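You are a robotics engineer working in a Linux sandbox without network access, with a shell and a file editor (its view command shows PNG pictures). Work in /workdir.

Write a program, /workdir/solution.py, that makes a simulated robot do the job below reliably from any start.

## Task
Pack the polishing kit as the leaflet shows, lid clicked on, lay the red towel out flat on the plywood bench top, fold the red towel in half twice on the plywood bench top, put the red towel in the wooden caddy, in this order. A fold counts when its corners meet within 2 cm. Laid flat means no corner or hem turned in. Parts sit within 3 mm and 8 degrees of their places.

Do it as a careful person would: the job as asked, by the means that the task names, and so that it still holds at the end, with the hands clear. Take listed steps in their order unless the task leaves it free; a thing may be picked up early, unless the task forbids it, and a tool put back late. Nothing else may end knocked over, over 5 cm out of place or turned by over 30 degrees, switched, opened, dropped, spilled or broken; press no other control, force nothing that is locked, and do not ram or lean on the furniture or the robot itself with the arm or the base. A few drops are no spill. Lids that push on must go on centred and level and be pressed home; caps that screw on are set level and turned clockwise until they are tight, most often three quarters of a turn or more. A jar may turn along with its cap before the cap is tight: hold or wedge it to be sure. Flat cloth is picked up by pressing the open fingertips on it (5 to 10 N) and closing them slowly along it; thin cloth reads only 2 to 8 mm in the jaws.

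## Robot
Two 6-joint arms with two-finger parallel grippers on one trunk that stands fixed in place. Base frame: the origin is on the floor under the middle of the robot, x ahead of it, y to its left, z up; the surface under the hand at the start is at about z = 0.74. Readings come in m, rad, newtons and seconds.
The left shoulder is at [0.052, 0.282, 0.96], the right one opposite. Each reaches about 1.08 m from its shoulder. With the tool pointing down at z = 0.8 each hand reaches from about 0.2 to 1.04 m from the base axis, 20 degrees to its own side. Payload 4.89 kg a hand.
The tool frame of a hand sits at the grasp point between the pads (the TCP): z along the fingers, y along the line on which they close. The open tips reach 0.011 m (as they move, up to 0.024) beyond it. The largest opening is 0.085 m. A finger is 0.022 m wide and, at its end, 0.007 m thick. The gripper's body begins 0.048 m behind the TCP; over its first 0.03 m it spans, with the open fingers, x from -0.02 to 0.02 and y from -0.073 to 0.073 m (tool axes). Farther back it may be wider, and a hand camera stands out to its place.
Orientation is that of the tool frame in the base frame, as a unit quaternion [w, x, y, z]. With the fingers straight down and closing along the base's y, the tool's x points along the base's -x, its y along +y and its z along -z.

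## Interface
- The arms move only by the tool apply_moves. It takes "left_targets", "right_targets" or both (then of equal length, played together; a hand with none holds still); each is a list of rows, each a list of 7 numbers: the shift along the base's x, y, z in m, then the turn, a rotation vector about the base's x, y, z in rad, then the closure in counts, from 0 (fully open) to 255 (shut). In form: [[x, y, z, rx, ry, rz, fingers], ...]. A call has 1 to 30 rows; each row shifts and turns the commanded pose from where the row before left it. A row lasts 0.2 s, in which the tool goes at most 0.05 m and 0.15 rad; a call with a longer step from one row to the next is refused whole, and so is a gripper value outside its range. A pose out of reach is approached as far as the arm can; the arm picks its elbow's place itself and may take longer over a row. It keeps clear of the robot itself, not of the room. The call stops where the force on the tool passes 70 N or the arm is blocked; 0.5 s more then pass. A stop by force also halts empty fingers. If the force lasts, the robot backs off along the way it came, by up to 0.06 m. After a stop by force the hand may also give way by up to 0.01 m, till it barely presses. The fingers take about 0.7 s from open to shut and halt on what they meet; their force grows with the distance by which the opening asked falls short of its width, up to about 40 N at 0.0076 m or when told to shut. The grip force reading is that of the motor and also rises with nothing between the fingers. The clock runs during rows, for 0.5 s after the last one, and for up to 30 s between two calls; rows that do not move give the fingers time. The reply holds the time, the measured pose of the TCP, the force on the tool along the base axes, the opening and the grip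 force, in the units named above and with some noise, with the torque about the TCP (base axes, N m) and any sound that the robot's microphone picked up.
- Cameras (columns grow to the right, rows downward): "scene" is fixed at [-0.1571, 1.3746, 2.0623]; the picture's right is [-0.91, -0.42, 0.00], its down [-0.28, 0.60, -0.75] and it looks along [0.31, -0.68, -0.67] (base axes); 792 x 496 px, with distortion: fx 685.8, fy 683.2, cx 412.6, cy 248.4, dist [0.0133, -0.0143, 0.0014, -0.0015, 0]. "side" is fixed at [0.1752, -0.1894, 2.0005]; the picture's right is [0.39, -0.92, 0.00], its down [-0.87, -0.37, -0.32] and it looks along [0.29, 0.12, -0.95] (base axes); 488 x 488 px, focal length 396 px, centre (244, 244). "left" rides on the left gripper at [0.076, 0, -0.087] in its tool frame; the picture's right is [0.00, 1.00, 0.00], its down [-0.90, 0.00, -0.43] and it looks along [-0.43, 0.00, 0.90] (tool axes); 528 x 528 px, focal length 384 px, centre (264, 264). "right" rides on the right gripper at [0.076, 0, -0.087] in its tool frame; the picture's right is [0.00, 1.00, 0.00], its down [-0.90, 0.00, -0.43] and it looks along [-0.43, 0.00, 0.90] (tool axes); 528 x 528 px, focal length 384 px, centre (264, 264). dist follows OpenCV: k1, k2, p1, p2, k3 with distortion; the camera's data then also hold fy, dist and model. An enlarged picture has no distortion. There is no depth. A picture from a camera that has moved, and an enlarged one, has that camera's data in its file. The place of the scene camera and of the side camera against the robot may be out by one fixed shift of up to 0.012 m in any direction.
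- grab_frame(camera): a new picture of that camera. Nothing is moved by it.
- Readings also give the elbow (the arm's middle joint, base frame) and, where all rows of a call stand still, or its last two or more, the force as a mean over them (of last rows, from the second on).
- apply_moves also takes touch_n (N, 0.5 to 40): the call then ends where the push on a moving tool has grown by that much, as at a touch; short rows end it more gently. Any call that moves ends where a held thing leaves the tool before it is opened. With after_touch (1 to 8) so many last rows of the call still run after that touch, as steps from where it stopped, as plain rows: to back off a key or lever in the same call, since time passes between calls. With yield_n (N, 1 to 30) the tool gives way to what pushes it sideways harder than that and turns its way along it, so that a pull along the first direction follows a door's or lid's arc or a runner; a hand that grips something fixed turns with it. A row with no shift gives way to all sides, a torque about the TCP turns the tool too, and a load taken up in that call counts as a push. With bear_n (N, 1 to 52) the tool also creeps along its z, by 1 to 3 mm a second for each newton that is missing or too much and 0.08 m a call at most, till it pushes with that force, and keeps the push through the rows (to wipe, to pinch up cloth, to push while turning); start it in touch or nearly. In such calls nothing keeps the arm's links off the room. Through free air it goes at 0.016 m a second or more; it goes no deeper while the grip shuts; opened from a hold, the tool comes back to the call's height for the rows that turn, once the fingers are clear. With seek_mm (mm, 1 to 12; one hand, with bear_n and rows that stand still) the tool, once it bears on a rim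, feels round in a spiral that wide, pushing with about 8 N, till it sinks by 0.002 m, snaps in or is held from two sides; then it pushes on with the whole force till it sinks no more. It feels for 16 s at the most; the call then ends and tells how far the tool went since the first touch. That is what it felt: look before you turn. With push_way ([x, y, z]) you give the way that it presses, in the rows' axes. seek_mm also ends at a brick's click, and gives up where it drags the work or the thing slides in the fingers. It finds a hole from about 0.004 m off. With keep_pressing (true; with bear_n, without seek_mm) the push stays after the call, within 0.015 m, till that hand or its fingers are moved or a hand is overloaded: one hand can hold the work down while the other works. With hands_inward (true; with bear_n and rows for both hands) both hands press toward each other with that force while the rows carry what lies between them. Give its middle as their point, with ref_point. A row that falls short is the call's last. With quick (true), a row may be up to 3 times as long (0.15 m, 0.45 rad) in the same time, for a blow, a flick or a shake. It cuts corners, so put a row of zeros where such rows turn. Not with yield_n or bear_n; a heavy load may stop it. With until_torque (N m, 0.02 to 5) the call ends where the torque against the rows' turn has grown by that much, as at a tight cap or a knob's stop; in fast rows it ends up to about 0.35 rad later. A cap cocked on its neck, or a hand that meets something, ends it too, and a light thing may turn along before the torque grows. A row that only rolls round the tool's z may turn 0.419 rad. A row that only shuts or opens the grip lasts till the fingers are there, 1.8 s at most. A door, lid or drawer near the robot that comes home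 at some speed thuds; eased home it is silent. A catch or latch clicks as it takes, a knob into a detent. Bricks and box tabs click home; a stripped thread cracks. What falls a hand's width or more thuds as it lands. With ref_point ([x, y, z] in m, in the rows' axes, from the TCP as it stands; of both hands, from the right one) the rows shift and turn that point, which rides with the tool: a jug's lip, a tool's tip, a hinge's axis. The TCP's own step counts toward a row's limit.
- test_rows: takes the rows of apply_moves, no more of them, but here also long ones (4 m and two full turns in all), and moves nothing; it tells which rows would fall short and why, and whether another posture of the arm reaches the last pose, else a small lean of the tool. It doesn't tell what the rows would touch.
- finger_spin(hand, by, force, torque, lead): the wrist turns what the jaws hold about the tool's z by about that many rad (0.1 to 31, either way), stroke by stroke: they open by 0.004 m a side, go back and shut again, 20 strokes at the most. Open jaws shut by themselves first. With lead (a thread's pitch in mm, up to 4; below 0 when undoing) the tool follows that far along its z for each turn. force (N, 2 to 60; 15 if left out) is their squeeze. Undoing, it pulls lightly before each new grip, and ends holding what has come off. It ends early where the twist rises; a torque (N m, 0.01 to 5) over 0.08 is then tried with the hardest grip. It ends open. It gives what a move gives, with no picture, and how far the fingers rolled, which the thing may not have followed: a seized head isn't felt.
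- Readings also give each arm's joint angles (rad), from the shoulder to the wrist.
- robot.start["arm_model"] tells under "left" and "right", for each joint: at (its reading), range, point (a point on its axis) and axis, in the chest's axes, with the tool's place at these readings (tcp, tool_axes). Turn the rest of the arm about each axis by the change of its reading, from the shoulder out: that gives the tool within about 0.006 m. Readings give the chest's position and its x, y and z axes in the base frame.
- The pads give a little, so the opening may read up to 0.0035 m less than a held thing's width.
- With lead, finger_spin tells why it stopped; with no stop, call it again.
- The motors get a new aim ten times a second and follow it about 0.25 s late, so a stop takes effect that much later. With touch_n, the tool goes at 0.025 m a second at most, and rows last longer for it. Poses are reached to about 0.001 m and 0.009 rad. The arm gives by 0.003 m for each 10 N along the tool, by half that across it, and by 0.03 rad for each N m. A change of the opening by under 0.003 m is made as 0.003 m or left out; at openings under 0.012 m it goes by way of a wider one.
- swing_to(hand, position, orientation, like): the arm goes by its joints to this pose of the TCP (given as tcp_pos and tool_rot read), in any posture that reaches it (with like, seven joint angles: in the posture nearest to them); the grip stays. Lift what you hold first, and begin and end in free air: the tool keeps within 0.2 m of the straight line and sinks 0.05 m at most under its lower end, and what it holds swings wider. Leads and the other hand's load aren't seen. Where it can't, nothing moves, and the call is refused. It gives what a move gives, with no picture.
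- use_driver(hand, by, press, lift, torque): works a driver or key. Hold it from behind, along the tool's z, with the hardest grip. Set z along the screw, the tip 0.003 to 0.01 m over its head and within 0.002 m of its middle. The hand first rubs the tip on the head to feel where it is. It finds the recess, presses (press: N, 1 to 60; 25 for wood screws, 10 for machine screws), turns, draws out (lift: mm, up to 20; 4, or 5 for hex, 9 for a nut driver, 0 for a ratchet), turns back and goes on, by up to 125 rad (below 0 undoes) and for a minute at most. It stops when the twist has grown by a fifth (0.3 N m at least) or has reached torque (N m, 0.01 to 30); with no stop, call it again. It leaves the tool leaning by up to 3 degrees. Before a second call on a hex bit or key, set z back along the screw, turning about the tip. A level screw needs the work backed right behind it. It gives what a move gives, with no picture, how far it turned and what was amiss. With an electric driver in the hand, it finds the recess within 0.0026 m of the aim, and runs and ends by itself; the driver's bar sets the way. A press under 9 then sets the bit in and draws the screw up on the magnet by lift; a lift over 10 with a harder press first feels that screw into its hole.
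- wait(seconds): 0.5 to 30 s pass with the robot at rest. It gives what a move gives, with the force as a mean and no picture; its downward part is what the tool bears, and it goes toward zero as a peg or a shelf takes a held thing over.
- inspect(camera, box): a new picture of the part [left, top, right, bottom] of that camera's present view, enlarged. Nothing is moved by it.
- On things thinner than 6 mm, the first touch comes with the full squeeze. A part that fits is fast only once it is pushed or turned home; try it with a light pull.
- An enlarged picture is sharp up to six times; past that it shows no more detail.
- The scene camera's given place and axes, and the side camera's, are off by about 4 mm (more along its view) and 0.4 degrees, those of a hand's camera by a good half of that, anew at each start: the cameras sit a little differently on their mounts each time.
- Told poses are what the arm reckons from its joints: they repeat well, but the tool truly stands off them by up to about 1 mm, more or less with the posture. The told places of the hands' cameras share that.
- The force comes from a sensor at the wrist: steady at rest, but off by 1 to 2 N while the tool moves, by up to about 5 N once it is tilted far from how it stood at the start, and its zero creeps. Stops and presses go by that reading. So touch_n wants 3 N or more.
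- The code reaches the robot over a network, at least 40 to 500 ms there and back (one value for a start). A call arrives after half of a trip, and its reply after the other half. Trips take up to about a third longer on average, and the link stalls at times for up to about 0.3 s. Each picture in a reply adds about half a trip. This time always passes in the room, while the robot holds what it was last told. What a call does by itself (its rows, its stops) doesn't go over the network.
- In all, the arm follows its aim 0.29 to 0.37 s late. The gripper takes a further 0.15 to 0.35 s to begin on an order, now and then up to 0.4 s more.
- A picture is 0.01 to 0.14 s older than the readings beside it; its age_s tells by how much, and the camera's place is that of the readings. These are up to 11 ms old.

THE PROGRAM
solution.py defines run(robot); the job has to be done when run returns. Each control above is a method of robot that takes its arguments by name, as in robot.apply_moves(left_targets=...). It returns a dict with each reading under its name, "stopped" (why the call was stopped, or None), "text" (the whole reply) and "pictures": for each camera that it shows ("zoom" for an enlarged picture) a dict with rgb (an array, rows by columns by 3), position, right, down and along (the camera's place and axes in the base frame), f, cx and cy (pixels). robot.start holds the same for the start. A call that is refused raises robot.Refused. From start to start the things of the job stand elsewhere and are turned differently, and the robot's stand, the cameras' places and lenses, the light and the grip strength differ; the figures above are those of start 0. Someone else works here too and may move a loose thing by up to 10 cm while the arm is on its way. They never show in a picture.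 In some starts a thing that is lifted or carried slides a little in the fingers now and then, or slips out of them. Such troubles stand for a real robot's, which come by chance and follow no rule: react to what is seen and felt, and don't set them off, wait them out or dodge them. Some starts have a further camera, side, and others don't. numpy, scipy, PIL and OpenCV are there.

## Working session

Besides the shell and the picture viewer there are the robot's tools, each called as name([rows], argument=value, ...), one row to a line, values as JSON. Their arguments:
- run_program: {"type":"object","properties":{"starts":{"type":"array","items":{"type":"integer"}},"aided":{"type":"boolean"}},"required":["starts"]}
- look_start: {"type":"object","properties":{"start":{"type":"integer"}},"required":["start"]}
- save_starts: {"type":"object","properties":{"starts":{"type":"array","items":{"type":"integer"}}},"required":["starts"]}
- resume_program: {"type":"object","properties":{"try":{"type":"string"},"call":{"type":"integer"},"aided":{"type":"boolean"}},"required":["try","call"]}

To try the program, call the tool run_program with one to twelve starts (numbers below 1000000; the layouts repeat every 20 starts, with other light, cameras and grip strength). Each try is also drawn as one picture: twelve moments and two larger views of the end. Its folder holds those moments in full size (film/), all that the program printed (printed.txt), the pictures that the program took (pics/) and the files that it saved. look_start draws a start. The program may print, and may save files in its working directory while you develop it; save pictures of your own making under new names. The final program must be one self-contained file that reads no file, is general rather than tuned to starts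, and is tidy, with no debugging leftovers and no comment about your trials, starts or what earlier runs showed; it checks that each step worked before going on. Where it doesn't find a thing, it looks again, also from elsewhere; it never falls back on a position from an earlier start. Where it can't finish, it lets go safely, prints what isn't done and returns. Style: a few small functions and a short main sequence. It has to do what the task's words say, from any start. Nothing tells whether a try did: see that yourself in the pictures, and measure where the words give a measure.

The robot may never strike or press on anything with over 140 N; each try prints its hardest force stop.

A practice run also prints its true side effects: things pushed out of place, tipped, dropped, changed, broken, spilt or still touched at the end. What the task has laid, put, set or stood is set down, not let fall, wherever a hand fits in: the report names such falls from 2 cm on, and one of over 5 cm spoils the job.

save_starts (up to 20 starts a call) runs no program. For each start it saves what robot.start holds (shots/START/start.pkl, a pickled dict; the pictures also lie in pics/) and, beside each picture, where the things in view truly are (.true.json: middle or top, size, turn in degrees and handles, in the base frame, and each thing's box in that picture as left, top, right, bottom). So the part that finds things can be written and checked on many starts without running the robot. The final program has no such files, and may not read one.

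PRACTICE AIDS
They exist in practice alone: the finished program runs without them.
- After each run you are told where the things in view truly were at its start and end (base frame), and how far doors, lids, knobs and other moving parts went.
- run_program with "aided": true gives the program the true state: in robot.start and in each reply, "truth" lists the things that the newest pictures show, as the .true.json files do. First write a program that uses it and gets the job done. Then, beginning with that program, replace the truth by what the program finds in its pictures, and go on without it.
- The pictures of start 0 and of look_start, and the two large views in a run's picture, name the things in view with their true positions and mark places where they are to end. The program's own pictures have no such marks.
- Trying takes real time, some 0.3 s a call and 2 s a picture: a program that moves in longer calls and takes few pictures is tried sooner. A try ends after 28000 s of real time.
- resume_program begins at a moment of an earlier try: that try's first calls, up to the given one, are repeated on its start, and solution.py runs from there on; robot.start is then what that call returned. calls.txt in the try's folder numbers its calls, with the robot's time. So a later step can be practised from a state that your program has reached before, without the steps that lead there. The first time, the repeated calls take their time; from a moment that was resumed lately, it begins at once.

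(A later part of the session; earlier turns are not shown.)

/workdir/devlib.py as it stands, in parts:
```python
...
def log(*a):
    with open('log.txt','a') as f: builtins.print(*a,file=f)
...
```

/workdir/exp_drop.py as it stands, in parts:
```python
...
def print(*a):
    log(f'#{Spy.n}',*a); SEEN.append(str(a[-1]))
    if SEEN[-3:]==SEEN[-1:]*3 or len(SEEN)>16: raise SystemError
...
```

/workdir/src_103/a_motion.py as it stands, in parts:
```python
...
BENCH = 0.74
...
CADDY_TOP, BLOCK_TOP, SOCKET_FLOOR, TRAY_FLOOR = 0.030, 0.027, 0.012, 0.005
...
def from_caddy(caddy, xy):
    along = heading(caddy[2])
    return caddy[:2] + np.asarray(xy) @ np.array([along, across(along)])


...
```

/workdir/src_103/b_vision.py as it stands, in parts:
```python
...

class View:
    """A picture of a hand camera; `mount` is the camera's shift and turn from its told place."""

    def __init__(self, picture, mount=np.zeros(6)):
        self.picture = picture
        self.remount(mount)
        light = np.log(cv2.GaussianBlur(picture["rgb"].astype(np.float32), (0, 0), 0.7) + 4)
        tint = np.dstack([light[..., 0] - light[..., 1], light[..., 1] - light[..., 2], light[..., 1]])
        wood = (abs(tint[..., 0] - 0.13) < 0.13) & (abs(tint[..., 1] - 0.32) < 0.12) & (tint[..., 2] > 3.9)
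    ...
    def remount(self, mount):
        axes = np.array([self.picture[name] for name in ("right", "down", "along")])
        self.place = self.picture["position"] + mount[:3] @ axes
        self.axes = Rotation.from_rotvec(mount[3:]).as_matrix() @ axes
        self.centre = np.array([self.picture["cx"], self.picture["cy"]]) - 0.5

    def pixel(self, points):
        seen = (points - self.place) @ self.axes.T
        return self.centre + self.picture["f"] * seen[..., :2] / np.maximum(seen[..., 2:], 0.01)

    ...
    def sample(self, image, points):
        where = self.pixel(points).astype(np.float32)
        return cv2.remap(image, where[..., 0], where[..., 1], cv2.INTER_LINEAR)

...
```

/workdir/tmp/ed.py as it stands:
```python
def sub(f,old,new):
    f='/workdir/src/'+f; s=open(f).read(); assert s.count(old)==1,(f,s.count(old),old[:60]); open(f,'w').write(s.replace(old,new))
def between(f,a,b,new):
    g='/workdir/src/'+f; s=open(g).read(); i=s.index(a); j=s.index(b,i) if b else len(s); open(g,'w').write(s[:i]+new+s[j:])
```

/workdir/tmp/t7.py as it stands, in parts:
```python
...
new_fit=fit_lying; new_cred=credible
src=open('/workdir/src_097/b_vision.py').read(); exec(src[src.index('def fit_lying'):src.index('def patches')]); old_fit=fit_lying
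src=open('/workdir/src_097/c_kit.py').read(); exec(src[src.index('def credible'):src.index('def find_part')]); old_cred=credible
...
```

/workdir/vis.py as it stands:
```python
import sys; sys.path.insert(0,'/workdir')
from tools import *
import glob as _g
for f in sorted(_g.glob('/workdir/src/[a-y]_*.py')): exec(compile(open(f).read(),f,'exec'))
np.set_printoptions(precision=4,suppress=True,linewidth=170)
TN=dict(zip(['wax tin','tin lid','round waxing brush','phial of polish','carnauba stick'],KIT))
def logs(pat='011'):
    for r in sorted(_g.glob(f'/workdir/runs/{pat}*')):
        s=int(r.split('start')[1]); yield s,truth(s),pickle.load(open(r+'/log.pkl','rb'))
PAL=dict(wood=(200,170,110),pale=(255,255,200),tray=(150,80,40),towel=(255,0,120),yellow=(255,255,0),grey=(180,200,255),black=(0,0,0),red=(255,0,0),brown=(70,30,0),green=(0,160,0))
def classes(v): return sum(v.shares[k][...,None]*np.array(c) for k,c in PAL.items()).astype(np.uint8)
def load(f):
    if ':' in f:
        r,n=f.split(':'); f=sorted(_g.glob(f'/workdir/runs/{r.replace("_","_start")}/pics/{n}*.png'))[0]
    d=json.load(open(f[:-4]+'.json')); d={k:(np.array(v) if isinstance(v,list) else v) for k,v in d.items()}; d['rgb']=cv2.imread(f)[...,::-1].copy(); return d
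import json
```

```bash
cd /workdir; cat src/c_kit.py
```

```text
# ---------------------------------------------------------------- finding the kit

class Job:
    """The robot and all that it has found out."""

    def __init__(self, robot):
        self.robot, self.arms, self.room = robot, Arms(robot), Room()
        self.mounts = {hand: np.zeros(6) for hand in HANDS}
        self.packed = []
        self.grip = None
        self.lid_upturned = False

    def look(self, hand=RIGHT):
        return View(self.robot.grab_frame(camera=hand)["pictures"][hand], self.mounts[hand])

    def look_from(self, pose):
        self.arms.travel({RIGHT: pose}, 0.125, rest=2, width=OPEN)
        return self.look()


def in_sight(view, points):
    """Whether the points lie within the picture and clear of the open fingers."""
    column, row = view.pixel(points).T
    return (abs(column - 264) < 250) & (10 < row) & (row < np.where(abs(column - 264) < 100, 450, 310))


def grounds(view, room, part):
    """The points of bench, tray, block or tin on which the part may rest, to judge by its colours."""
    for (pixel, _), level in product(patches(view, part), (0, TRAY_FLOOR, CADDY_TOP)):
        spot = view.point(pixel, BENCH + level + 0.6 * part.height)
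        if (in_sight(view, spot) and room.front < spot[0] < room.leaflet + 0.03 and spot[1] > room.wall
                and any(room.level(spot[:2] + 0.015 * heading(angle)) == level for angle in range(6))):
            on_tin = part is LID and np.linalg.norm((spot - seat_of(room, LID))[:2]) < 0.03
            yield at(spot, SOCKET_FLOOR + 0.026 if on_tin else level)


def credible(room, part, score, foot, axis):
    """Whether the match is good, and the place not within the caddy's wood, the leaflet or the wax in the tin."""
    middle = foot + axis * part.height / 2
    if part is STICK and TIN in room.places and np.linalg.norm(middle - room.places[TIN][0] - 0.025 * UP) < 0.03:
        return False
    if axis[2] < 0.5:
        free = middle[2] > BENCH + room.level(middle)
    elif foot[2] > BENCH + BLOCK_TOP:
        free = room.level(foot) == CADDY_TOP
    else:
        free = room.off_walls(foot) > part.radius - 0.008
    mirrors = part is TIN and not axis[2]       # on its side, the tin's metal takes on the colours around it
    return free and foot[0] < room.leaflet - 0.012 and score > part.sure * (0.6 if mirrors else 1)


def find_part(view, room, part):
    """The part's foot and axis as this picture shows them, or None."""
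    fits = []
    for ground in grounds(view, room, part):
        fits.append((*fit_part(view, part, ground, reach=25), UP))
        if part is not LID:
            fits.append(fit_lying(view, part, ground + part.radius * UP))
        if part is TIN:
            fits.append((*fit_part(view, part, ground + part.height * UP, -UP, reach=25), -UP))
    fits = [fit for fit in fits if credible(room, part, *fit)]
    return max(fits, key=lambda fit: fit[0] + 0.05 * fit[2][2])[1:] if fits else None


def track(view, part, place, within):
    """The part's place as a close picture shows it; it must still be about where it was."""
    foot, axis = place
    if axis[2]:
        score, *found = *fit_part(view, part, foot, axis, reach=30), axis
    else:
        score, *found = fit_lying(view, part, foot + axis * part.height / 2, [bearing(axis)])
    note("track", part, float(score), found[0] - foot)  #D
    if score < 0.55 * part.sure or np.linalg.norm(found[0] - foot) > within:
        raise Trouble(f"the {part.name} is not where it was")
    return found


def survey(job):
    """Look over the bench from several places until the caddy and all loose parts are found."""
    room, views = job.room, []
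    room.caddy, room.places, room.towel = None, {}, []
    for ahead, y, z, yaw in [(0.15, -0.3, 1.2, 0), (0.1, 0, 1.17, 0), (0.22, -0.18, 1.15, 0.7),
                             (0.04, -0.35, 1.15, 0), (0.1, 0.08, 1.08, 0.6)]:
        views.append(job.look_from((room.front + ahead, y, z, yaw + 0.15 * (room.setbacks % 3), -0.05, 0)))
        if room.caddy is None and (found := find_caddy(views[-1], job.packed))[0] > 0.65:
            room.caddy = found[1]
            room.places.update({part: (seat_of(room, part), UP) for part in job.packed})
        for part in KIT:
            if room.caddy is not None and part not in room.places and (place := find_part(views[-1], room, part)):
                room.places[part] = place
        cloth = views[-1].chart(views[-1].shares["towel"], (0, -1), (60, 90), 0.02)
        room.towel += list(0.02 * np.argwhere(cloth > 0.9) - (0, 1))
        if len(room.places) == len(KIT):
            break
    if room.caddy is None:
        raise Trouble("cannot see the caddy")
    return views


def calibrate_camera(job):
    """Look at the tin with the hand turned several ways, to learn how the camera really sits."""
    views = survey(job)
    if TIN not in job.room.places:
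        raise Trouble("cannot see the wax tin")
    foot, _ = job.room.places[TIN]
    for yaw in (-1.6, 1.6, 0):
        options = [(posed(foot, (0.02, 0, 0.14), (turn, lean, 0)), 0.03 * abs(lean) + 0.004 * abs(turn - yaw))
                   for turn, lean in product(YAWS, LEANS)]
        views.append(job.look_from(job.room.best_pose(RIGHT, options, OPEN)[0]))
    fits = [(view, *fit_part(view, TIN, foot)) for view in views]
    tops = [(view, place + TIN.height * UP) for view, score, place in fits if score > 0.7]
    if min(score for _, score, _ in fits[-3:]) < 0.7 or np.ptp([top for _, top in tops], axis=0).max() > 0.015:
        raise Trouble("the tin did not stay in one place")
    job.mounts[RIGHT] = calibrate([(view, view.pixel(top), top[2]) for view, top in tops])


# ---------------------------------------------------------------- handling the kit

YAWS = np.arange(-2.2, 2.21, 0.2)
LEANS = np.arange(-0.6, 0.61, 0.1)
TIPPING = (1.07, -0.5)                      # two leans a quarter turn apart
FLIPPING = (1.15, -0.82)                    # two leans so far apart that the lid, let go, falls on over


@dataclass
class Grip:
    """A part in the right hand: its foot and its axis in the tool frame."""
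    part: Part
    foot: np.ndarray
    axis: np.ndarray

    @classmethod
    def at(cls, part, place, pose):
        back = attitude(pose[3:]).inv()
        return cls(part, back.apply(place[0] - pose[:3]), back.apply(place[1].copy()))

    def place(self, pose):
        turn = attitude(pose[3:])
        return pose[:3] + turn.apply(self.foot), turn.apply(self.axis)

    def upright(self, foot, yaw):
        """The pose that stands the part on this point."""
        return posed(foot, self.foot, (yaw, np.arctan2(self.axis[0], -self.axis[2]), 0))


def grasp_pose(part, place, angles):
    """The pose that has the fingertips on both sides of the part; if they lean, it is their lower corner."""
    foot, axis = place
    if axis[2] > 0.5:
        tips = foot + part.grip * UP
    else:
        depth = min(0.014, (part.height / 2 if axis[2] else part.radius) - 0.003)
        tips = foot + axis * (part.height / 2 - 0.002 * (not axis[2])) - depth * UP
    slant = attitude(angles).apply(UP)[:2]
    tips = tips + np.r_[0.009 * abs(axis[2]) * slant, 0.011 * np.linalg.norm(slant)]
    return posed(tips, (0, 0, tip_reach(2 * part.radius)), angles)


def seat_of(room, part):
    """Where the part's foot is to end."""
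    return at(from_caddy(room.caddy, [part.socket, SOCKET_ROW]), SOCKET_FLOOR + 0.022 * (part is LID))


def plan_seating(room, part):
    """Angles of the hand for taking the standing part and for seating it, with one lean for both."""
    plans = []
    for lean in LEANS:
        (take, first), (put, second) = [
            room.best_pose(RIGHT, [(grasp_pose(part, place, (yaw, lean, 0)), 0.002 * abs(yaw)) for yaw in YAWS],
                           2 * part.radius + spare, ignore)
            for place, spare, ignore in [(room.places[part], 0.016, [part]),
                                         ((seat_of(room, part), UP), 0.008, [part, TIN, "caddy"])]]
        plans.append((min(first, second) + 0.2 * (first + second) - 0.025 * abs(lean), take[3:], put[3:]))
    return max(plans, key=lambda plan: plan[0])[1:]


def sight_seat(job, part, angles):
    """Look at the part's socket, or at the tin for the lid, from close by."""
    seat = seat_of(job.room, part)
    view = job.look_from(shifted(grasp_pose(part, (seat, UP), angles), 0.09 * UP))
    if part is LID:
        score, middle = fit_part(view, TIN, at(seat, SOCKET_FLOOR), reach=20, sunk=BLOCK_TOP - SOCKET_FLOOR)
    else:
        score, middle = fit_socket(view, part, seat[:2])
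    if score < 0.55:
        raise Trouble(f"the place for the {part.name} is not where it was")
    job.room.caddy[:2] += middle[:2] - seat[:2]


def take(job, part, angles):
    """Come down on the part in stages, looking at it each time, and grip it."""
    arms, room, width = job.arms, job.room, 2 * part.radius + 0.016
    for over in (0.1, 0.06):
        view = job.look_from(shifted(grasp_pose(part, room.places[part], angles), over * UP))
        room.places[part] = track(view, part, room.places[part], 0.014)
    pose = grasp_pose(part, room.places[part], angles)
    arms.go(RIGHT, shifted(pose, 0.06 * UP), width=width, rest=2)
    if not (arms.go(RIGHT, pose, step=0.01, touch_n=4) and arms.settle(RIGHT, pose)):
        raise Trouble(f"the way down to the {part.name} is blocked")
    if room.places[part][1][2] > 0.5 and abs(angles[1]) < 0.7:
        track(job.look(), part, room.places[part], 0.008)
    arms.jaws([RIGHT], 2 * part.radius - 0.003, rows=3)
    arms.jaws([RIGHT], 2 * part.radius - 0.016, rows=3)
    if abs(arms.width(RIGHT) - 2 * part.radius + 0.002) > 0.006:
        raise Trouble(f"the {part.name} is not in the hand")
    job.grip = Grip.at(part, room.places.pop(part), pose)
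    job.grip.foot[1] = 0


def lift_needed(room, grip, pose):
    """How far the pose must rise for hand and part to clear what is under them, even if the part slides down."""
    (foot, axis), part, radius = grip.place(pose), grip.part, grip.part.radius
    slide = min(0.016, part.height - part.grip)
    ends = np.array([foot, foot + axis * part.height]) + (radius * abs(axis[2]) - slide) * UP
    balls = np.r_[hand_balls(pose, 2 * radius), np.c_[ends, [radius] * 2]]
    lifts = [np.where(aside < balls[:, 3] + 0.012, balls[:, 3] + 0.008 - above, -1)
             for aside, above in room.obstacles(balls)]
    return max(np.max(lifts), BENCH + room.level(foot) + 0.004 - (balls[-2:, 2] - radius).min(),
               BENCH + 0.003 - (balls[:-2, 2] - balls[:-2, 3]).min())


def carry(job, goal):
    """Bring the held part over the goal, slowly and no higher than the things on the way need."""
    room, grip, start, routes = job.room, job.grip, job.arms.pose(RIGHT), []
    way = goal - start
    count = 3 + int(max(np.linalg.norm(way[:2]) / 0.015, np.abs(way[3:]).sum() / 0.12))
    share = np.linspace(0, 1, count)
    for bulge, skew in [(0, 1), *product((-0.16, -0.1, -0.05, 0.05, 0.1, 0.16), (0.6, 1.6))]:
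        poses = start + np.outer(share, way)
        poses[:, :2] += np.outer(bulge * np.sin(np.pi * share ** skew), across(heading(bearing(way))))
        heights = poses[:, 2] + [lift_needed(room, grip, pose) for pose in poses]
        steps = np.abs(np.subtract.outer(range(count), range(count)))
        poses[:, 2] = (heights - 0.012 * np.maximum(steps - 1, 0)).max(axis=1)
        feet = np.array([grip.place(pose)[0] for pose in poses])
        tight = min(min(room.clearance(RIGHT, pose, 2 * grip.part.radius) for pose in poses[1:-1:2]),
                    feet[1:, 0].min() - room.front - 0.03, 0)
        length = np.linalg.norm(np.diff(poses[:, :2], axis=0), axis=1).sum()
        routes.append((length * (np.mean(feet[:, 2]) - BENCH + 0.03) - tight, poses))
    _, poses = min(routes, key=lambda route: route[0])
    if not (job.arms.go(RIGHT, *poses, step=0.024, rest=1) and job.arms.settle(RIGHT, poses[-1])):
        raise Trouble(f"the {grip.part.name} slipped out")


def lower(job, pose, force):
    """Come straight down until something bears; give how far over the pose that was."""
    job.arms.go(RIGHT, shifted(pose, -0.007 * UP), step=0.002, touch_n=force)
    return job.arms.pose(RIGHT)[2] - pose[2]


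def let_go(job):
    """Open the right hand a little, lift it clear and take any steep lean out of it."""
    arms, job.grip = job.arms, None
    arms.jaws([RIGHT], min(OPEN, arms.width(RIGHT) + 0.012), rows=3)
    for _ in range(2):
        clear = shifted(arms.pose(RIGHT), max(0, BENCH + 0.125 - arms.pose(RIGHT)[2]) * UP)
        if arms.go(RIGHT, clear, np.r_[clear[:4], np.clip(clear[4], LEANS[0], LEANS[-1]), clear[5]], step=0.02):
            break


def free_spot(room, near):
    """A clear place on the bench, in easy reach and not far from this point."""
    points = np.array([at(xy) for xy in product(np.arange(room.front + 0.12, min(room.leaflet - 0.15, 0.76), 0.02),
                                                np.arange(room.wall + 0.25, 0.05, 0.02))])
    gaps = [aside for aside, _ in room.obstacles(points, ["caddy"])]
    gaps.append((np.abs(to_caddy(room.caddy, points[:, :2])) - CADDY_HALF).max(axis=1))
    gaps += [np.linalg.norm(points[:, :2] - point, axis=1) + 0.03 for point in room.towel]
    return points[np.argmax(np.minimum(np.min(gaps, axis=0), 0.09) - 0.1 * np.linalg.norm(points - near, axis=1))]


def yaws_along(direction):
    """The yaws at which the jaws close square to this direction."""
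    return [yaw for yaw in bearing(direction) + np.pi * np.arange(-1, 2) if abs(yaw) < 2.3]


def grasps_along(part, place, leans):
    """Poses with these leans that take a fallen part by its sides."""
    return [grasp_pose(part, place, (yaw, lean, 0)) for yaw, lean in product(yaws_along(place[1]), leans)]


def righting_grasp(room, part, place):
    """The best pose for taking a fallen part so that the hand can tip it upright, and its worth."""
    options = [(pose, 0) for pose in grasps_along(part, place, TIPPING)
               if pose[4] * heading(pose[3]) @ place[1][:2] > 0]
    return room.best_pose(RIGHT, options, 2 * part.radius + 0.016, [part], enough=0.01)


def set_aside(job, lean=None):
    """Put the held part down at a clear place: on its foot or, given a lean, on its side and ready to be stood up."""
    room, grip, pose = job.room, job.grip, job.arms.pose(RIGHT)
    spot, middle = free_spot(room, pose[:3]), grip.foot + grip.axis * grip.part.height / 2
    if lean is None:
        options = [(grip.upright(spot, yaw), 0.002 * abs(yaw - pose[3])) for yaw in YAWS]
    else:
        goals = [posed(spot + grip.part.radius * UP, middle, (yaw, lean, 0)) for yaw in YAWS]
        options = [(goal, 0.001 * abs(goal[3]) - 2 * righting_grasp(room, grip.part, grip.place(goal))[1])
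                   for goal in goals]
    goal, _ = room.best_pose(RIGHT, options, 2 * grip.part.radius + 0.012)
    carry(job, goal)
    lower(job, goal, 5)
    note("aside", job.arms.pose(RIGHT)[:3] - goal[:3], goal)  #D
    let_go(job)
    room.caddy = None


def draw_clear(job, part, middle, ways, span):
    """Grip a part that is hemmed in, where it is `span` wide, and draw it along the most open of these ways."""
    arms, room, width = job.arms, job.room, min(OPEN, span + 0.03)
    gaps = [aside for aside, _ in room.obstacles(middle + 0.025 * ways, [part])]
    way = ways[np.min(gaps, axis=0).argmax()]
    off_wall = max(0, 0.012 - room.off_walls(middle)) if middle[2] < BENCH + CADDY_TOP else 0
    tips = middle + off_wall * way - 0.008 * UP
    options = [(posed(tips, (0, 0, tip_reach(span)), (yaw, lean, 0)), 0.02 * abs(lean))
               for yaw, lean in product(yaws_along(way), LEANS)]
    pose, _ = room.best_pose(RIGHT, options, width, [part])
    note("pull", part, middle, way, pose)  #D
    arms.travel({RIGHT: shifted(pose, 0.06 * UP)}, 0.125, width=width)
    arms.go(RIGHT, pose, step=0.01, touch_n=4)
    arms.jaws([RIGHT], span - 0.006, rows=5)
    arms.go(RIGHT, *[shifted(arms.pose(RIGHT), ahead * way + height * UP)
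                     for ahead, height in [(0, 0.006), (0.035, 0.006), (0.035, 0.002)]], step=0.01)
    let_go(job)
    room.caddy = None


def level_ways(angle, count):
    """So many level directions, spread evenly round from this angle."""
    return np.array([np.r_[heading(angle + 2 * np.pi * turn / count), 0] for turn in range(count)])


def stand_up(job, part):
    """Stand a fallen part on its foot, or else bring it to where there is room to do that."""
    room, place = job.room, job.room.places[part]
    if part is STICK:                       # its ends are alike
        flipped = place[0] + part.height * place[1], -place[1]
        room.places[part] = place = max(place, flipped, key=lambda way: righting_grasp(room, part, way)[1])
    steep, worth = righting_grasp(room, part, place)
    options = [(pose, 0.02 * abs(pose[4])) for pose in grasps_along(part, place, LEANS)]
    plain, spare = room.best_pose(RIGHT, options, 2 * part.radius + 0.016, [part])
    note("stand", part, place[0], place[1], worth, spare)  #D
    if worth > 0.004:
        take(job, part, steep[3:])
        set_aside(job)
    elif spare > -0.002:
        take(job, part, plain[3:])
        set_aside(job, plain[4])
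    else:
        middle = place[0] + place[1] * part.height / 2
        draw_clear(job, part, middle, level_ways(bearing(across(place[1])), 2), part.height)


def turn_over(job, part):
    """Lay the upturned tin on its side, or the upturned lid the right way up."""
    leans = FLIPPING if part is LID else TIPPING
    options = [(grasp_pose(part, job.room.places[part], (yaw, lean, 0)), 0.002 * abs(yaw))
               for yaw, lean in product(YAWS, leans)]
    pose, _ = job.room.best_pose(RIGHT, options, 2 * part.radius + 0.016, [part])
    take(job, part, pose[3:])
    job.lid_upturned = False
    set_aside(job, sum(leans) - pose[4])


def unlean(job, part, views):
    """A part that shows only as a patch by a wall of the caddy leans there: draw it away, so that it lies flat."""
    room = job.room
    spots = [(size, view.point(pixel, BENCH + CADDY_TOP)) for view in views for pixel, size in patches(view, part)]
    spots = [(size, *spot) for size, spot in spots if -0.01 < room.off_walls(spot) < 0.03 and size > 100]
    if not spots:
        raise Trouble(f"cannot see the {part.name}")
    draw_clear(job, part, at(max(spots)[1:], 0.02), level_ways(room.caddy[2], 4), 2 * part.radius)


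def seat_part(job, yaw):
    """Carry the held part to its seat and set it in."""
    arms, part = job.arms, job.grip.part
    home = job.grip.upright(seat_of(job.room, part), yaw)
    carry(job, home)
    view = job.look()
    inhand(job, view, job.grip)  #D
    if not caddy_stays(view, job.room.caddy):
        raise Trouble("the caddy has moved")
    short = lower(job, home, 12)
    if abs(short) > 0.003: note("down", part, short)  #D
    if short > 0.004:
        arms.jaws([RIGHT], arms.asked[RIGHT], rows=2, bear_n=12, seek_mm=4, push_way=[0, 0, -1])
        note("seek", part, arms.pose(RIGHT)[:3] - home[:3])  #D
        if arms.pose(RIGHT)[2] - home[2] > 0.006:
            job.lid_upturned = part is LID
            raise Trouble(f"the {part.name} does not go in")
        job.room.caddy[:2] += 0.5 * (arms.pose(RIGHT) - home)[:2]
    let_go(job)


def press_home(job, part, angles):
    """Feel with the fingertips whether the part sits at its depth; the lid is pressed until it clicks."""
    arms, width = job.arms, 0.026 if part in (TIN, LID) else 0.0
    pose = posed(seat_of(job.room, part) + part.height * UP, (0, 0, tip_reach(width)), angles)
    pose[2] += 0.011 * abs(np.sin(angles[1]))
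    arms.travel({RIGHT: shifted(pose, 0.025 * UP)}, 0.125, width=width, rest=2)
    proud = lower(job, pose, 5)
    if abs(proud) > 0.003: note("top", part, proud)  #D
    job.room.places[part] = (seat_of(job.room, part) + max(0, proud / 2) * UP, UP)
    for force in (35, 48):
        if part is LID and -0.005 < proud < 0.006 and (force == 35 or not arms.clicked):
            arms.jaws([RIGHT], width, rows=8, bear_n=force, push_way=[0, 0, -1])
    arms.raise_by([RIGHT], 0.006, step=0.003)
    let_go(job)
    return -0.005 < proud < 0.006 and (part is not LID or arms.clicked)


def pack(job, part):
    """One try at getting the part into its place, or at least to where it can be taken."""
    room, (foot, axis) = job.room, job.room.places[part]
    if axis[2] < 0.5 or job.lid_upturned:
        return turn_over(job, part) if axis[2] else stand_up(job, part)
    taking, putting = plan_seating(room, part)
    if room.level(foot) < BLOCK_TOP:
        sight_seat(job, part, putting)
        job.arms.clicked = False
        take(job, part, taking)
        seat_part(job, putting[0])
        if not press_home(job, part, putting):
            raise Trouble(f"the {part.name} does not sit in its place")
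    elif np.linalg.norm((foot - seat_of(room, part))[:2]) > 0.012 or not press_home(job, part, putting):
        take(job, part, taking)
        return set_aside(job)
    job.packed.append(part)


def put_away(job):
    """After a mishap, set down whatever is still held; all must then be looked for afresh."""
    try:
        if job.grip and job.arms.width(RIGHT) > 2 * job.grip.part.radius - 0.008:
            set_aside(job)
    except Trouble as trouble:
        print("Also:", trouble)
    let_go(job)
    job.room.caddy = None


def pack_kit(job):
    """Put the parts into their places in the leaflet's order."""
    job.arms.move({LEFT: [PARKED[LEFT]], RIGHT: [(0.48, -0.3, 1.2, 0, 0, 0)]}, rest=1)
    find_edges(job.look(), job.room)
    for _ in range(24):
        part = KIT[len(job.packed)]
        try:
            if not job.mounts[RIGHT].any():
                calibrate_camera(job)
            views = survey(job) if job.room.caddy is None or part not in job.room.places else []
            if part in job.room.places:
                pack(job, part)
            else:
                unlean(job, part, views)
        except Trouble as trouble:
            print("Trying again:", trouble)
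            put_away(job)
        job.room.setbacks += part not in job.packed
        if len(job.packed) == len(KIT):
            return
    raise Trouble(f"the {KIT[len(job.packed)].name} is not in its place")
```

```bash
cd /workdir; cat > tmp/cs.py <<'E'
from vis import *
import sys
cad=np.array([0.763,-0.422,np.radians(-11)])
out=[]
for n in ['051','086','118']:
    v=View(load('108_172:'+n)); im=v.picture['rgb'].copy(); cl=classes(v)
    along=np.linspace(-0.105,0.105,60); res=[]
    for row,height,brown in [(0.06,TRAY_FLOOR,1),(0.081,BLOCK_TOP,0),(0.143,BLOCK_TOP,0),(0.151,CADDY_TOP,1)]:
        pts=np.c_[from_caddy(cad,np.c_[along,[row]*60]),[BENCH+height]*60]
        shown=(np.abs(v.pixel(pts)-[264,130])<[255,125]).all(axis=1)
        sh=v.sample(v.shares['tray']+v.shares['brown'],pts[None])[0]
        res.append((int(shown.sum()),int((np.abs(sh-brown)[shown]<0.5).sum())))
        for p in v.pixel(pts)[shown]: cv2.circle(im,tuple(map(int,p)),2,(0,255,255) if brown else (255,0,255),-1)
    print(n,res); out.append(np.vstack([im,cl]))
cv2.imwrite('/workdir/tmp/sheet.png',np.hstack(out)[...,::-1])
E
./py tmp/cs.py
```

```text
051 [(0, 0), (0, 0), (0, 0), (0, 0)]
086 [(0, 0), (0, 0), (0, 0), (0, 0)]
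118 [(0, 0), (0, 0), (0, 0), (0, 0)]
```

View /workdir/tmp/sheet.png

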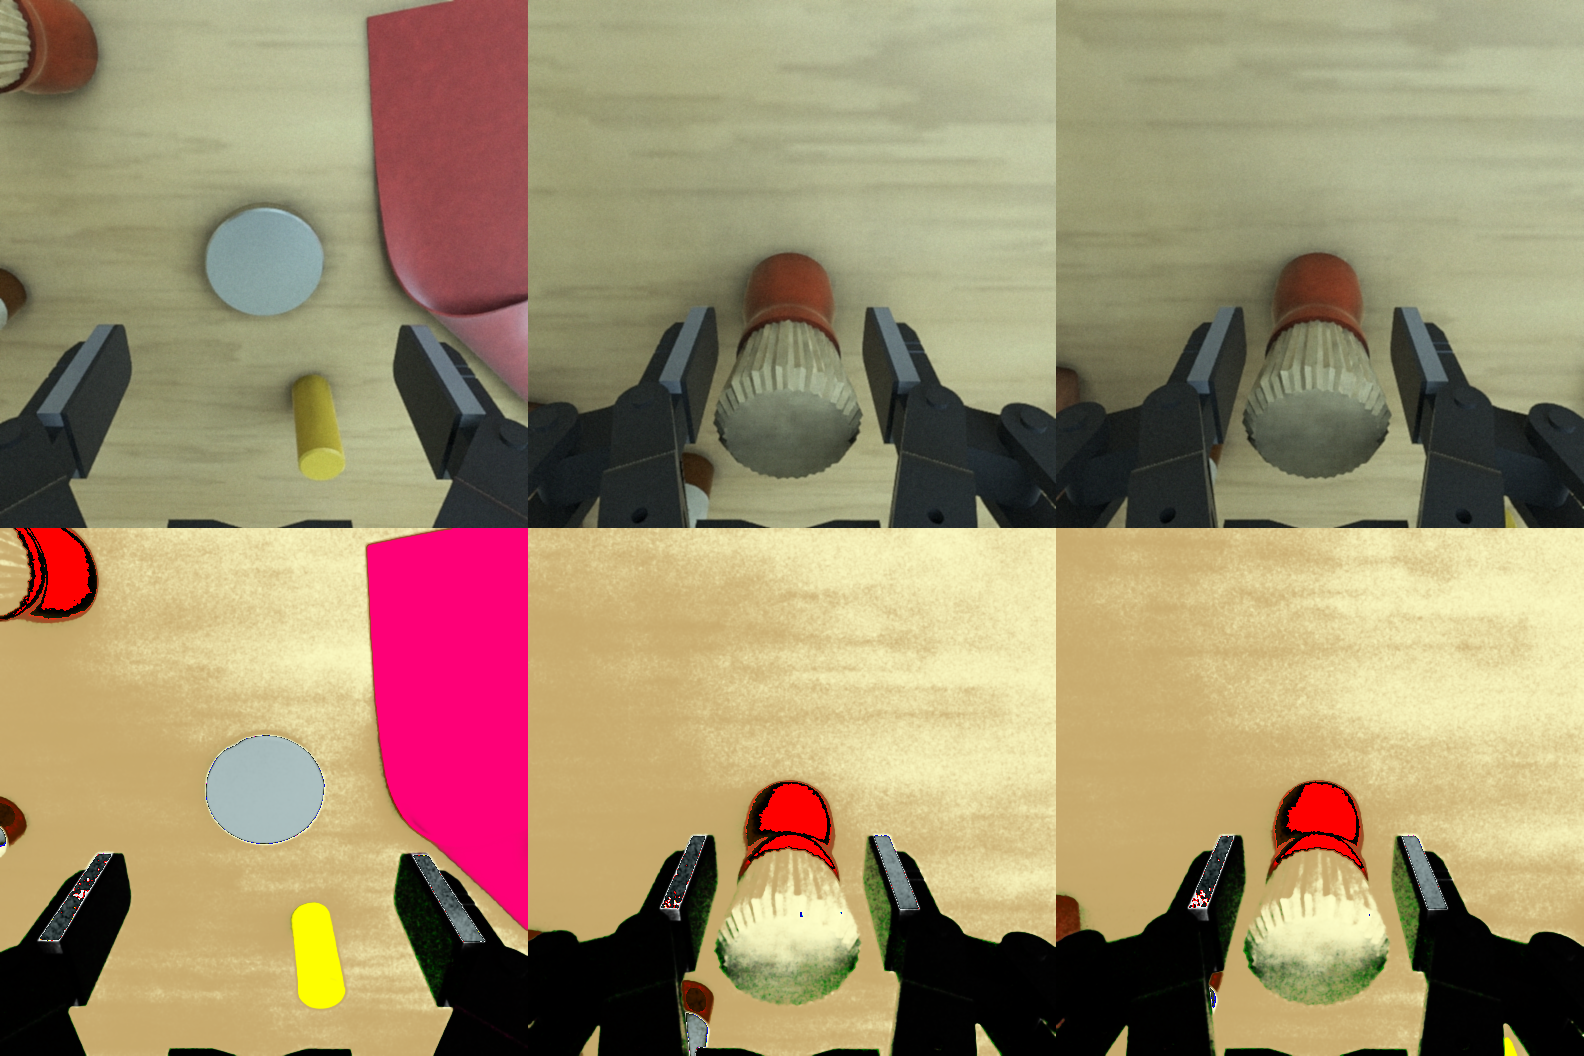

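```bash
cd /workdir; sed -i "s/\['051','086','118'\]/['063','095','126']/" tmp/cs.py; ./py tmp/cs.py
```

```text
063 [(10, 10), (6, 6), (3, 3), (2, 2)]
095 [(32, 0), (28, 28), (25, 25), (24, 0)]
126 [(31, 0), (27, 27), (24, 24), (23, 0)]
```

View /workdir/tmp/sheet.png

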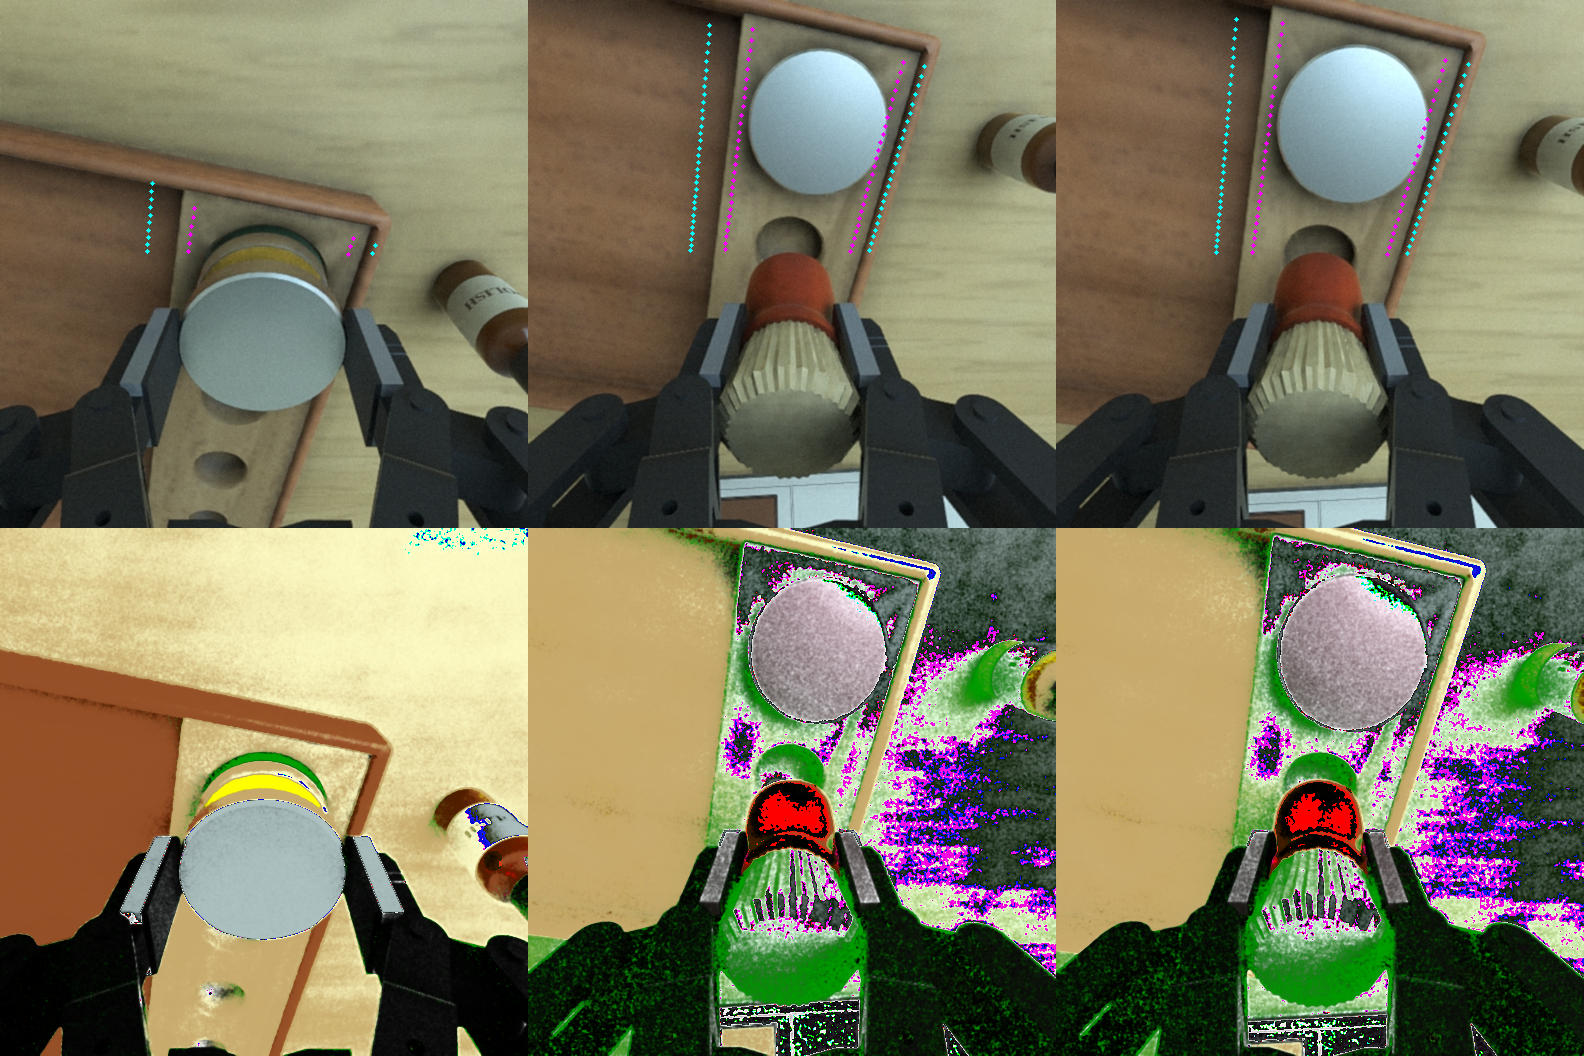

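```bash
cd /workdir; cat > tmp/wb.py <<'E'
import glob,cv2,numpy as np,pickle,sys
from multiprocessing import Pool
def tint(f):
    rgb=cv2.imread(f)[...,::-1]; l=np.log(cv2.GaussianBlur(rgb.astype(np.float32),(0,0),0.7)+4)[::3,::3]
    return np.dstack([l[...,0]-l[...,1],l[...,1]-l[...,2],l[...,1]]).reshape(-1,3)
def med(t,c,w):
    m=(abs(t[:,0]-c[0])<w[0])&(abs(t[:,1]-c[1])<w[1])&(t[:,2]>3.9)
    return (np.median(t[m],axis=0) if m.any() else np.array([*c[:2],5.])),m.mean()
def job(r):
    out={}
    for h in ('right','left'):
        fs=sorted(f for f in glob.glob(r+f'/pics/*_{h}.png') if '/000_' not in f)
        if not fs: continue
        T=[tint(f) for f in fs]
        ref,share=med(T[0],(0.1,0.32),(0.2,0.16))
        out[h]=(fs,ref,share,np.array([med(t,(0.13,0.32),(0.13,0.12))[0] for t in T]),np.array([np.r_[med(t,ref,(0.1,0.12))] for t in T]))
    return r,out
if __name__=='__main__':
    R=sorted(sum((glob.glob(f'/workdir/runs/{p}_*') for p in ['054','082','083','086','091','097','103','104','108']),[]))
    res=Pool(8).map(job,R); pickle.dump(res,open('/workdir/tmp/wb.pkl','wb'))
    np.set_printoptions(precision=3,suppress=True,linewidth=160)
    for h in ('right','left'):
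        refs=np.array([o[h][1] for r,o in res if h in o]); print(h,len(refs),'ref pct',np.percentile(refs,[0,5,50,95,100],axis=0).T,'share',min(o[h][2] for r,o in res if h in o))
        old=np.concatenate([o[h][3]-o[h][1] for r,o in res if h in o]); new=np.concatenate([o[h][4][:,:3]-o[h][1] for r,o in res if h in o]); sh=np.concatenate([o[h][4][:,3] for r,o in res if h in o])
        print(' old-ref',np.percentile(old,[0,.5,5,50,95,99.5,100],axis=0).T); print(' new-ref',np.percentile(new,[0,.5,5,50,95,99.5,100],axis=0).T,'share',np.percentile(sh,[0,1,5]))
        print(' new-old',np.percentile(new-old,[0,.5,5,50,95,99.5,100],axis=0).T)
    for r,o in res:
        for h in o:
            d=np.abs(o[h][3]-o[h][4][:,:3])[:,:2].max(1)
            if d.max()>0.025: print(r[-14:],h,o[h][1],(d>0.025).sum(),d.max().round(3),o[h][0][d.argmax()][-14:])
E
nproc; python tmp/wb.py
```

```text
2
right 98 ref pct [[-0.     0.065  0.111  0.161  0.242]
 [ 0.234  0.26   0.305  0.353  0.376]
 [ 4.729  4.887  5.061  5.217  5.258]] share 0.2900309917355372
 old-ref [[-0.024 -0.017 -0.011 -0.002  0.017  0.196  0.219]
 [-0.086 -0.046 -0.026 -0.003  0.023  0.037  0.044]
 [-0.693 -0.483 -0.24   0.006  0.175  0.269  0.349]]
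 new-ref [[-0.03  -0.018 -0.011 -0.003  0.014  0.029  0.058]
 [-0.1   -0.049 -0.027 -0.005  0.023  0.037  0.045]
 [-0.682 -0.371 -0.216  0.011  0.177  0.274  0.357]] share [0.021 0.218 0.288]
 new-old [[-0.223 -0.196 -0.005 -0.     0.     0.004  0.022]
 [-0.059 -0.041 -0.011 -0.     0.002  0.009  0.039]
 [-0.29  -0.025 -0.003  0.001  0.029  0.38   0.422]]
left 94 ref pct [[-0.087  0.031  0.104  0.147  0.159]
 [ 0.191  0.247  0.297  0.335  0.361]
 [ 4.884  4.989  5.144  5.276  5.375]] share 0.28741606404958675
 old-ref [[-0.011 -0.009 -0.005  0.     0.008  0.233  0.256]
 [-0.032 -0.028 -0.014  0.003  0.03   0.038  0.129]
 [-1.055 -0.672 -0.191 -0.048  0.057  0.127  0.185]]
 new-ref [[-0.013 -0.009 -0.006  0.     0.007  0.012  0.014]
 [-0.033 -0.029 -0.015  0.002  0.029  0.035  0.038]
 [-0.261 -0.236 -0.181 -0.045  0.057  0.128  0.185]] share [0.263 0.274 0.285]
 new-old [[-0.262 -0.239 -0.001 -0.     0.     0.     0.   ]
 [-0.162 -0.046 -0.002 -0.     0.     0.002  0.002]
 [-0.006 -0.003 -0.001  0.     0.006  0.644  0.952]]
ns/082_start22 right [0.114 0.237 5.125] 4 0.035 /279_right.png
ns/082_start40 right [0.053 0.259 4.852] 1 0.052 /338_right.png
ns/086_start71 right [0.242 0.365 5.054] 2 0.039 /284_right.png
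ns/086_start72 right [0.114 0.26  5.226] 1 0.025 /298_right.png
ns/086_start73 right [0.073 0.264 4.841] 1 0.036 /321_right.png
ns/086_start77 right [0.065 0.234 5.138] 4 0.032 /331_right.png
/104_start1017 left [-0.087  0.191  5.296] 8 0.262 s/183_left.png
s/108_start172 right [-0.     0.253  5.096] 161 0.223 /686_right.png
```

```bash
cd /workdir/tmp; cat > e2.py <<'E'
from ed import *
F='b_vision.py'
between(F,'class View:','        odds =','''def bench_tint(tint, guess, spread):
    """The typical tint of the bright pixels whose colour is about as guessed."""
    wood = (np.abs(tint[..., :2] - guess[:2]) < spread).all(axis=2) & (tint[..., 2] > 3.9)
    return np.median(tint[wood], axis=0) if wood.any() else np.float32(guess)


class View:
    """A picture of a hand camera.

    `mount` is the camera's shift and turn from its told place; `bench` is the tint that the bench top has for it.
    """

    def __init__(self, picture, mount=np.zeros(6), bench=None):
        self.picture = picture
        self.remount(mount)
        light = np.log(cv2.GaussianBlur(picture["rgb"].astype(np.float32), (0, 0), 0.7) + 4)
        tint = np.dstack([light[..., 0] - light[..., 1], light[..., 1] - light[..., 2], light[..., 1]])
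        if bench is None:                   # the bench top must then fill much of the picture
            bench = bench_tint(tint, (0.1, 0.3, 5.0), (0.3, 0.18))
        self.bench = bench_tint(tint, bench, (0.1, 0.12))
        self.tint = tint - self.bench
''')
F='c_kit.py'
sub(F,'''        self.packed = []
''','''        self.tints = {}                     # of the bench top, from each camera's first and wide view
        self.packed = []
''')
sub(F,'''        return View(self.robot.grab_frame(camera=hand)["pictures"][hand], self.mounts[hand])
''','''        view = View(self.robot.grab_frame(camera=hand)["pictures"][hand], self.mounts[hand], self.tints.get(hand))
        self.tints.setdefault(hand, view.bench)
        return view
''')
E
python e2.py; cd ..; sed -i "s/v=View(load('108_172:'+n))/v=View(load('108_172:'+n),bench=View(load('108_172:002')).bench)/" tmp/cs.py; ./py tmp/cs.py; ls shots | sort -n | tr '\n' ' '; grep -h " left " runs/108*/log.txt | awk '{print $3}' | sort -n | uniq -c
```

```text
063 [(10, 10), (6, 6), (3, 3), (2, 2)]
095 [(32, 32), (28, 28), (25, 25), (24, 24)]
126 [(31, 31), (27, 27), (24, 24), (23, 23)]
0 1 2 3 4 5 6 7 8 9 10 11 12 13 14 15 16 17 18 19 20 21 22 23 24 25 26 27 28 29 30 31 32 33 34 35 36 37 38 39 40 41 42 43 44 45 46 47 48 49 50 51 52 53 54 55 56 57 58 59      55 0
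      4 apply_moves
```

save_starts(starts=[200,201,202,203,204,205,206,207,208,209,210,211,212,213,214,215,216,217,218,219])

```text
shots/200: start.pkl, pics/000_scene.true.json, pics/000_right.true.json, pics/000_left.true.json, pics/000_side.true.json
shots/201: start.pkl, pics/000_scene.true.json, pics/000_right.true.json, pics/000_left.true.json, pics/000_side.true.json
shots/202: start.pkl, pics/000_scene.true.json, pics/000_right.true.json, pics/000_left.true.json, pics/000_side.true.json
shots/203: start.pkl, pics/000_scene.true.json, pics/000_right.true.json, pics/000_left.true.json, pics/000_side.true.json
shots/204: start.pkl, pics/000_scene.true.json, pics/000_right.true.json, pics/000_left.true.json, pics/000_side.true.json
shots/205: start.pkl, pics/000_scene.true.json, pics/000_right.true.json, pics/000_left.true.json, pics/000_side.true.json
shots/206: start.pkl, pics/000_scene.true.json, pics/000_right.true.json, pics/000_left.true.json, pics/000_side.true.json
shots/207: start.pkl, pics/000_scene.true.json, pics/000_right.true.json, pics/000_left.true.json, pics/000_side.true.json
shots/208: start.pkl, pics/000_scene.true.json, pics/000_right.true.json, pics/000_left.true.json, pics/000_side.true.json
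shots/209: start.pkl, pics/000_scene.true.json, pics/000_right.true.json, pics/000_left.true.json, pics/000_side.true.json
shots/210: start.pkl, pics/000_scene.true.json, pics/000_right.true.json, pics/000_left.true.json, pics/000_side.true.json
shots/211: start.pkl, pics/000_scene.true.json, pics/000_right.true.json, pics/000_left.true.json, pics/000_side.true.json
shots/212: start.pkl, pics/000_scene.true.json, pics/000_right.true.json, pics/000_left.true.json, pics/000_side.true.json
shots/213: start.pkl, pics/000_scene.true.json, pics/000_right.true.json, pics/000_left.true.json, pics/000_side.true.json
shots/214: start.pkl, pics/000_scene.true.json, pics/000_right.true.json, pics/000_left.true.json, pics/000_side.true.json
shots/215: start.pkl, pics/000_scene.true.json, pics/000_right.true.json, pics/000_left.true.json, pics/000_side.true.json
shots/216: start.pkl, pics/000_scene.true.json, pics/000_right.true.json, pics/000_left.true.json, pics/000_side.true.json
shots/217: start.pkl, pics/000_scene.true.json, pics/000_right.true.json, pics/000_left.true.json, pics/000_side.true.json
shots/218: start.pkl, pics/000_scene.true.json, pics/000_right.true.json, pics/000_left.true.json, pics/000_side.true.json
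shots/219: start.pkl, pics/000_scene.true.json, pics/000_right.true.json, pics/000_left.true.json, pics/000_side.true.json
```

save_starts(starts=[220,221,222,223,224,225,226,227,228,229,230,231,232,233,234,235,236,237,238,239])

```text
shots/220: start.pkl, pics/000_scene.true.json, pics/000_right.true.json, pics/000_left.true.json, pics/000_side.true.json
shots/221: start.pkl, pics/000_scene.true.json, pics/000_right.true.json, pics/000_left.true.json, pics/000_side.true.json
shots/222: start.pkl, pics/000_scene.true.json, pics/000_right.true.json, pics/000_left.true.json, pics/000_side.true.json
shots/223: start.pkl, pics/000_scene.true.json, pics/000_right.true.json, pics/000_left.true.json, pics/000_side.true.json
shots/224: start.pkl, pics/000_scene.true.json, pics/000_right.true.json, pics/000_left.true.json, pics/000_side.true.json
shots/225: start.pkl, pics/000_scene.true.json, pics/000_right.true.json, pics/000_left.true.json, pics/000_side.true.json
shots/226: start.pkl, pics/000_scene.true.json, pics/000_right.true.json, pics/000_left.true.json, pics/000_side.true.json
shots/227: start.pkl, pics/000_scene.true.json, pics/000_right.true.json, pics/000_left.true.json, pics/000_side.true.json
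shots/228: start.pkl, pics/000_scene.true.json, pics/000_right.true.json, pics/000_left.true.json, pics/000_side.true.json
shots/229: start.pkl, pics/000_scene.true.json, pics/000_right.true.json, pics/000_left.true.json, pics/000_side.true.json
shots/230: start.pkl, pics/000_scene.true.json, pics/000_right.true.json, pics/000_left.true.json, pics/000_side.true.json
shots/231: start.pkl, pics/000_scene.true.json, pics/000_right.true.json, pics/000_left.true.json, pics/000_side.true.json
shots/232: start.pkl, pics/000_scene.true.json, pics/000_right.true.json, pics/000_left.true.json, pics/000_side.true.json
shots/233: start.pkl, pics/000_scene.true.json, pics/000_right.true.json, pics/000_left.true.json, pics/000_side.true.json
shots/234: start.pkl, pics/000_scene.true.json, pics/000_right.true.json, pics/000_left.true.json, pics/000_side.true.json
shots/235: start.pkl, pics/000_scene.true.json, pics/000_right.true.json, pics/000_left.true.json, pics/000_side.true.json
shots/236: start.pkl, pics/000_scene.true.json, pics/000_right.true.json, pics/000_left.true.json, pics/000_side.true.json
shots/237: start.pkl, pics/000_scene.true.json, pics/000_right.true.json, pics/000_left.true.json, pics/000_side.true.json
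shots/238: start.pkl, pics/000_scene.true.json, pics/000_right.true.json, pics/000_left.true.json, pics/000_side.true.json
shots/239: start.pkl, pics/000_scene.true.json, pics/000_right.true.json, pics/000_left.true.json, pics/000_side.true.json
```

save_starts(starts=[240,241,242,243,244,245,246,247,248,249,250,251,252,253,254,255,256,257,258,259])

```text
shots/240: start.pkl, pics/000_scene.true.json, pics/000_right.true.json, pics/000_left.true.json, pics/000_side.true.json
shots/241: start.pkl, pics/000_scene.true.json, pics/000_right.true.json, pics/000_left.true.json, pics/000_side.true.json
shots/242: start.pkl, pics/000_scene.true.json, pics/000_right.true.json, pics/000_left.true.json, pics/000_side.true.json
shots/243: start.pkl, pics/000_scene.true.json, pics/000_right.true.json, pics/000_left.true.json, pics/000_side.true.json
shots/244: start.pkl, pics/000_scene.true.json, pics/000_right.true.json, pics/000_left.true.json, pics/000_side.true.json
shots/245: start.pkl, pics/000_scene.true.json, pics/000_right.true.json, pics/000_left.true.json, pics/000_side.true.json
shots/246: start.pkl, pics/000_scene.true.json, pics/000_right.true.json, pics/000_left.true.json, pics/000_side.true.json
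shots/247: start.pkl, pics/000_scene.true.json, pics/000_right.true.json, pics/000_left.true.json, pics/000_side.true.json
shots/248: start.pkl, pics/000_scene.true.json, pics/000_right.true.json, pics/000_left.true.json, pics/000_side.true.json
shots/249: start.pkl, pics/000_scene.true.json, pics/000_right.true.json, pics/000_left.true.json, pics/000_side.true.json
shots/250: start.pkl, pics/000_scene.true.json, pics/000_right.true.json, pics/000_left.true.json, pics/000_side.true.json
shots/251: start.pkl, pics/000_scene.true.json, pics/000_right.true.json, pics/000_left.true.json, pics/000_side.true.json
shots/252: start.pkl, pics/000_scene.true.json, pics/000_right.true.json, pics/000_left.true.json, pics/000_side.true.json
shots/253: start.pkl, pics/000_scene.true.json, pics/000_right.true.json, pics/000_left.true.json, pics/000_side.true.json
shots/254: start.pkl, pics/000_scene.true.json, pics/000_right.true.json, pics/000_left.true.json, pics/000_side.true.json
shots/255: start.pkl, pics/000_scene.true.json, pics/000_right.true.json, pics/000_left.true.json, pics/000_side.true.json
shots/256: start.pkl, pics/000_scene.true.json, pics/000_right.true.json, pics/000_left.true.json, pics/000_side.true.json
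shots/257: start.pkl, pics/000_scene.true.json, pics/000_right.true.json, pics/000_left.true.json, pics/000_side.true.json
shots/258: start.pkl, pics/000_scene.true.json, pics/000_right.true.json, pics/000_left.true.json, pics/000_side.true.json
shots/259: start.pkl, pics/000_scene.true.json, pics/000_right.true.json, pics/000_left.true.json, pics/000_side.true.json
```

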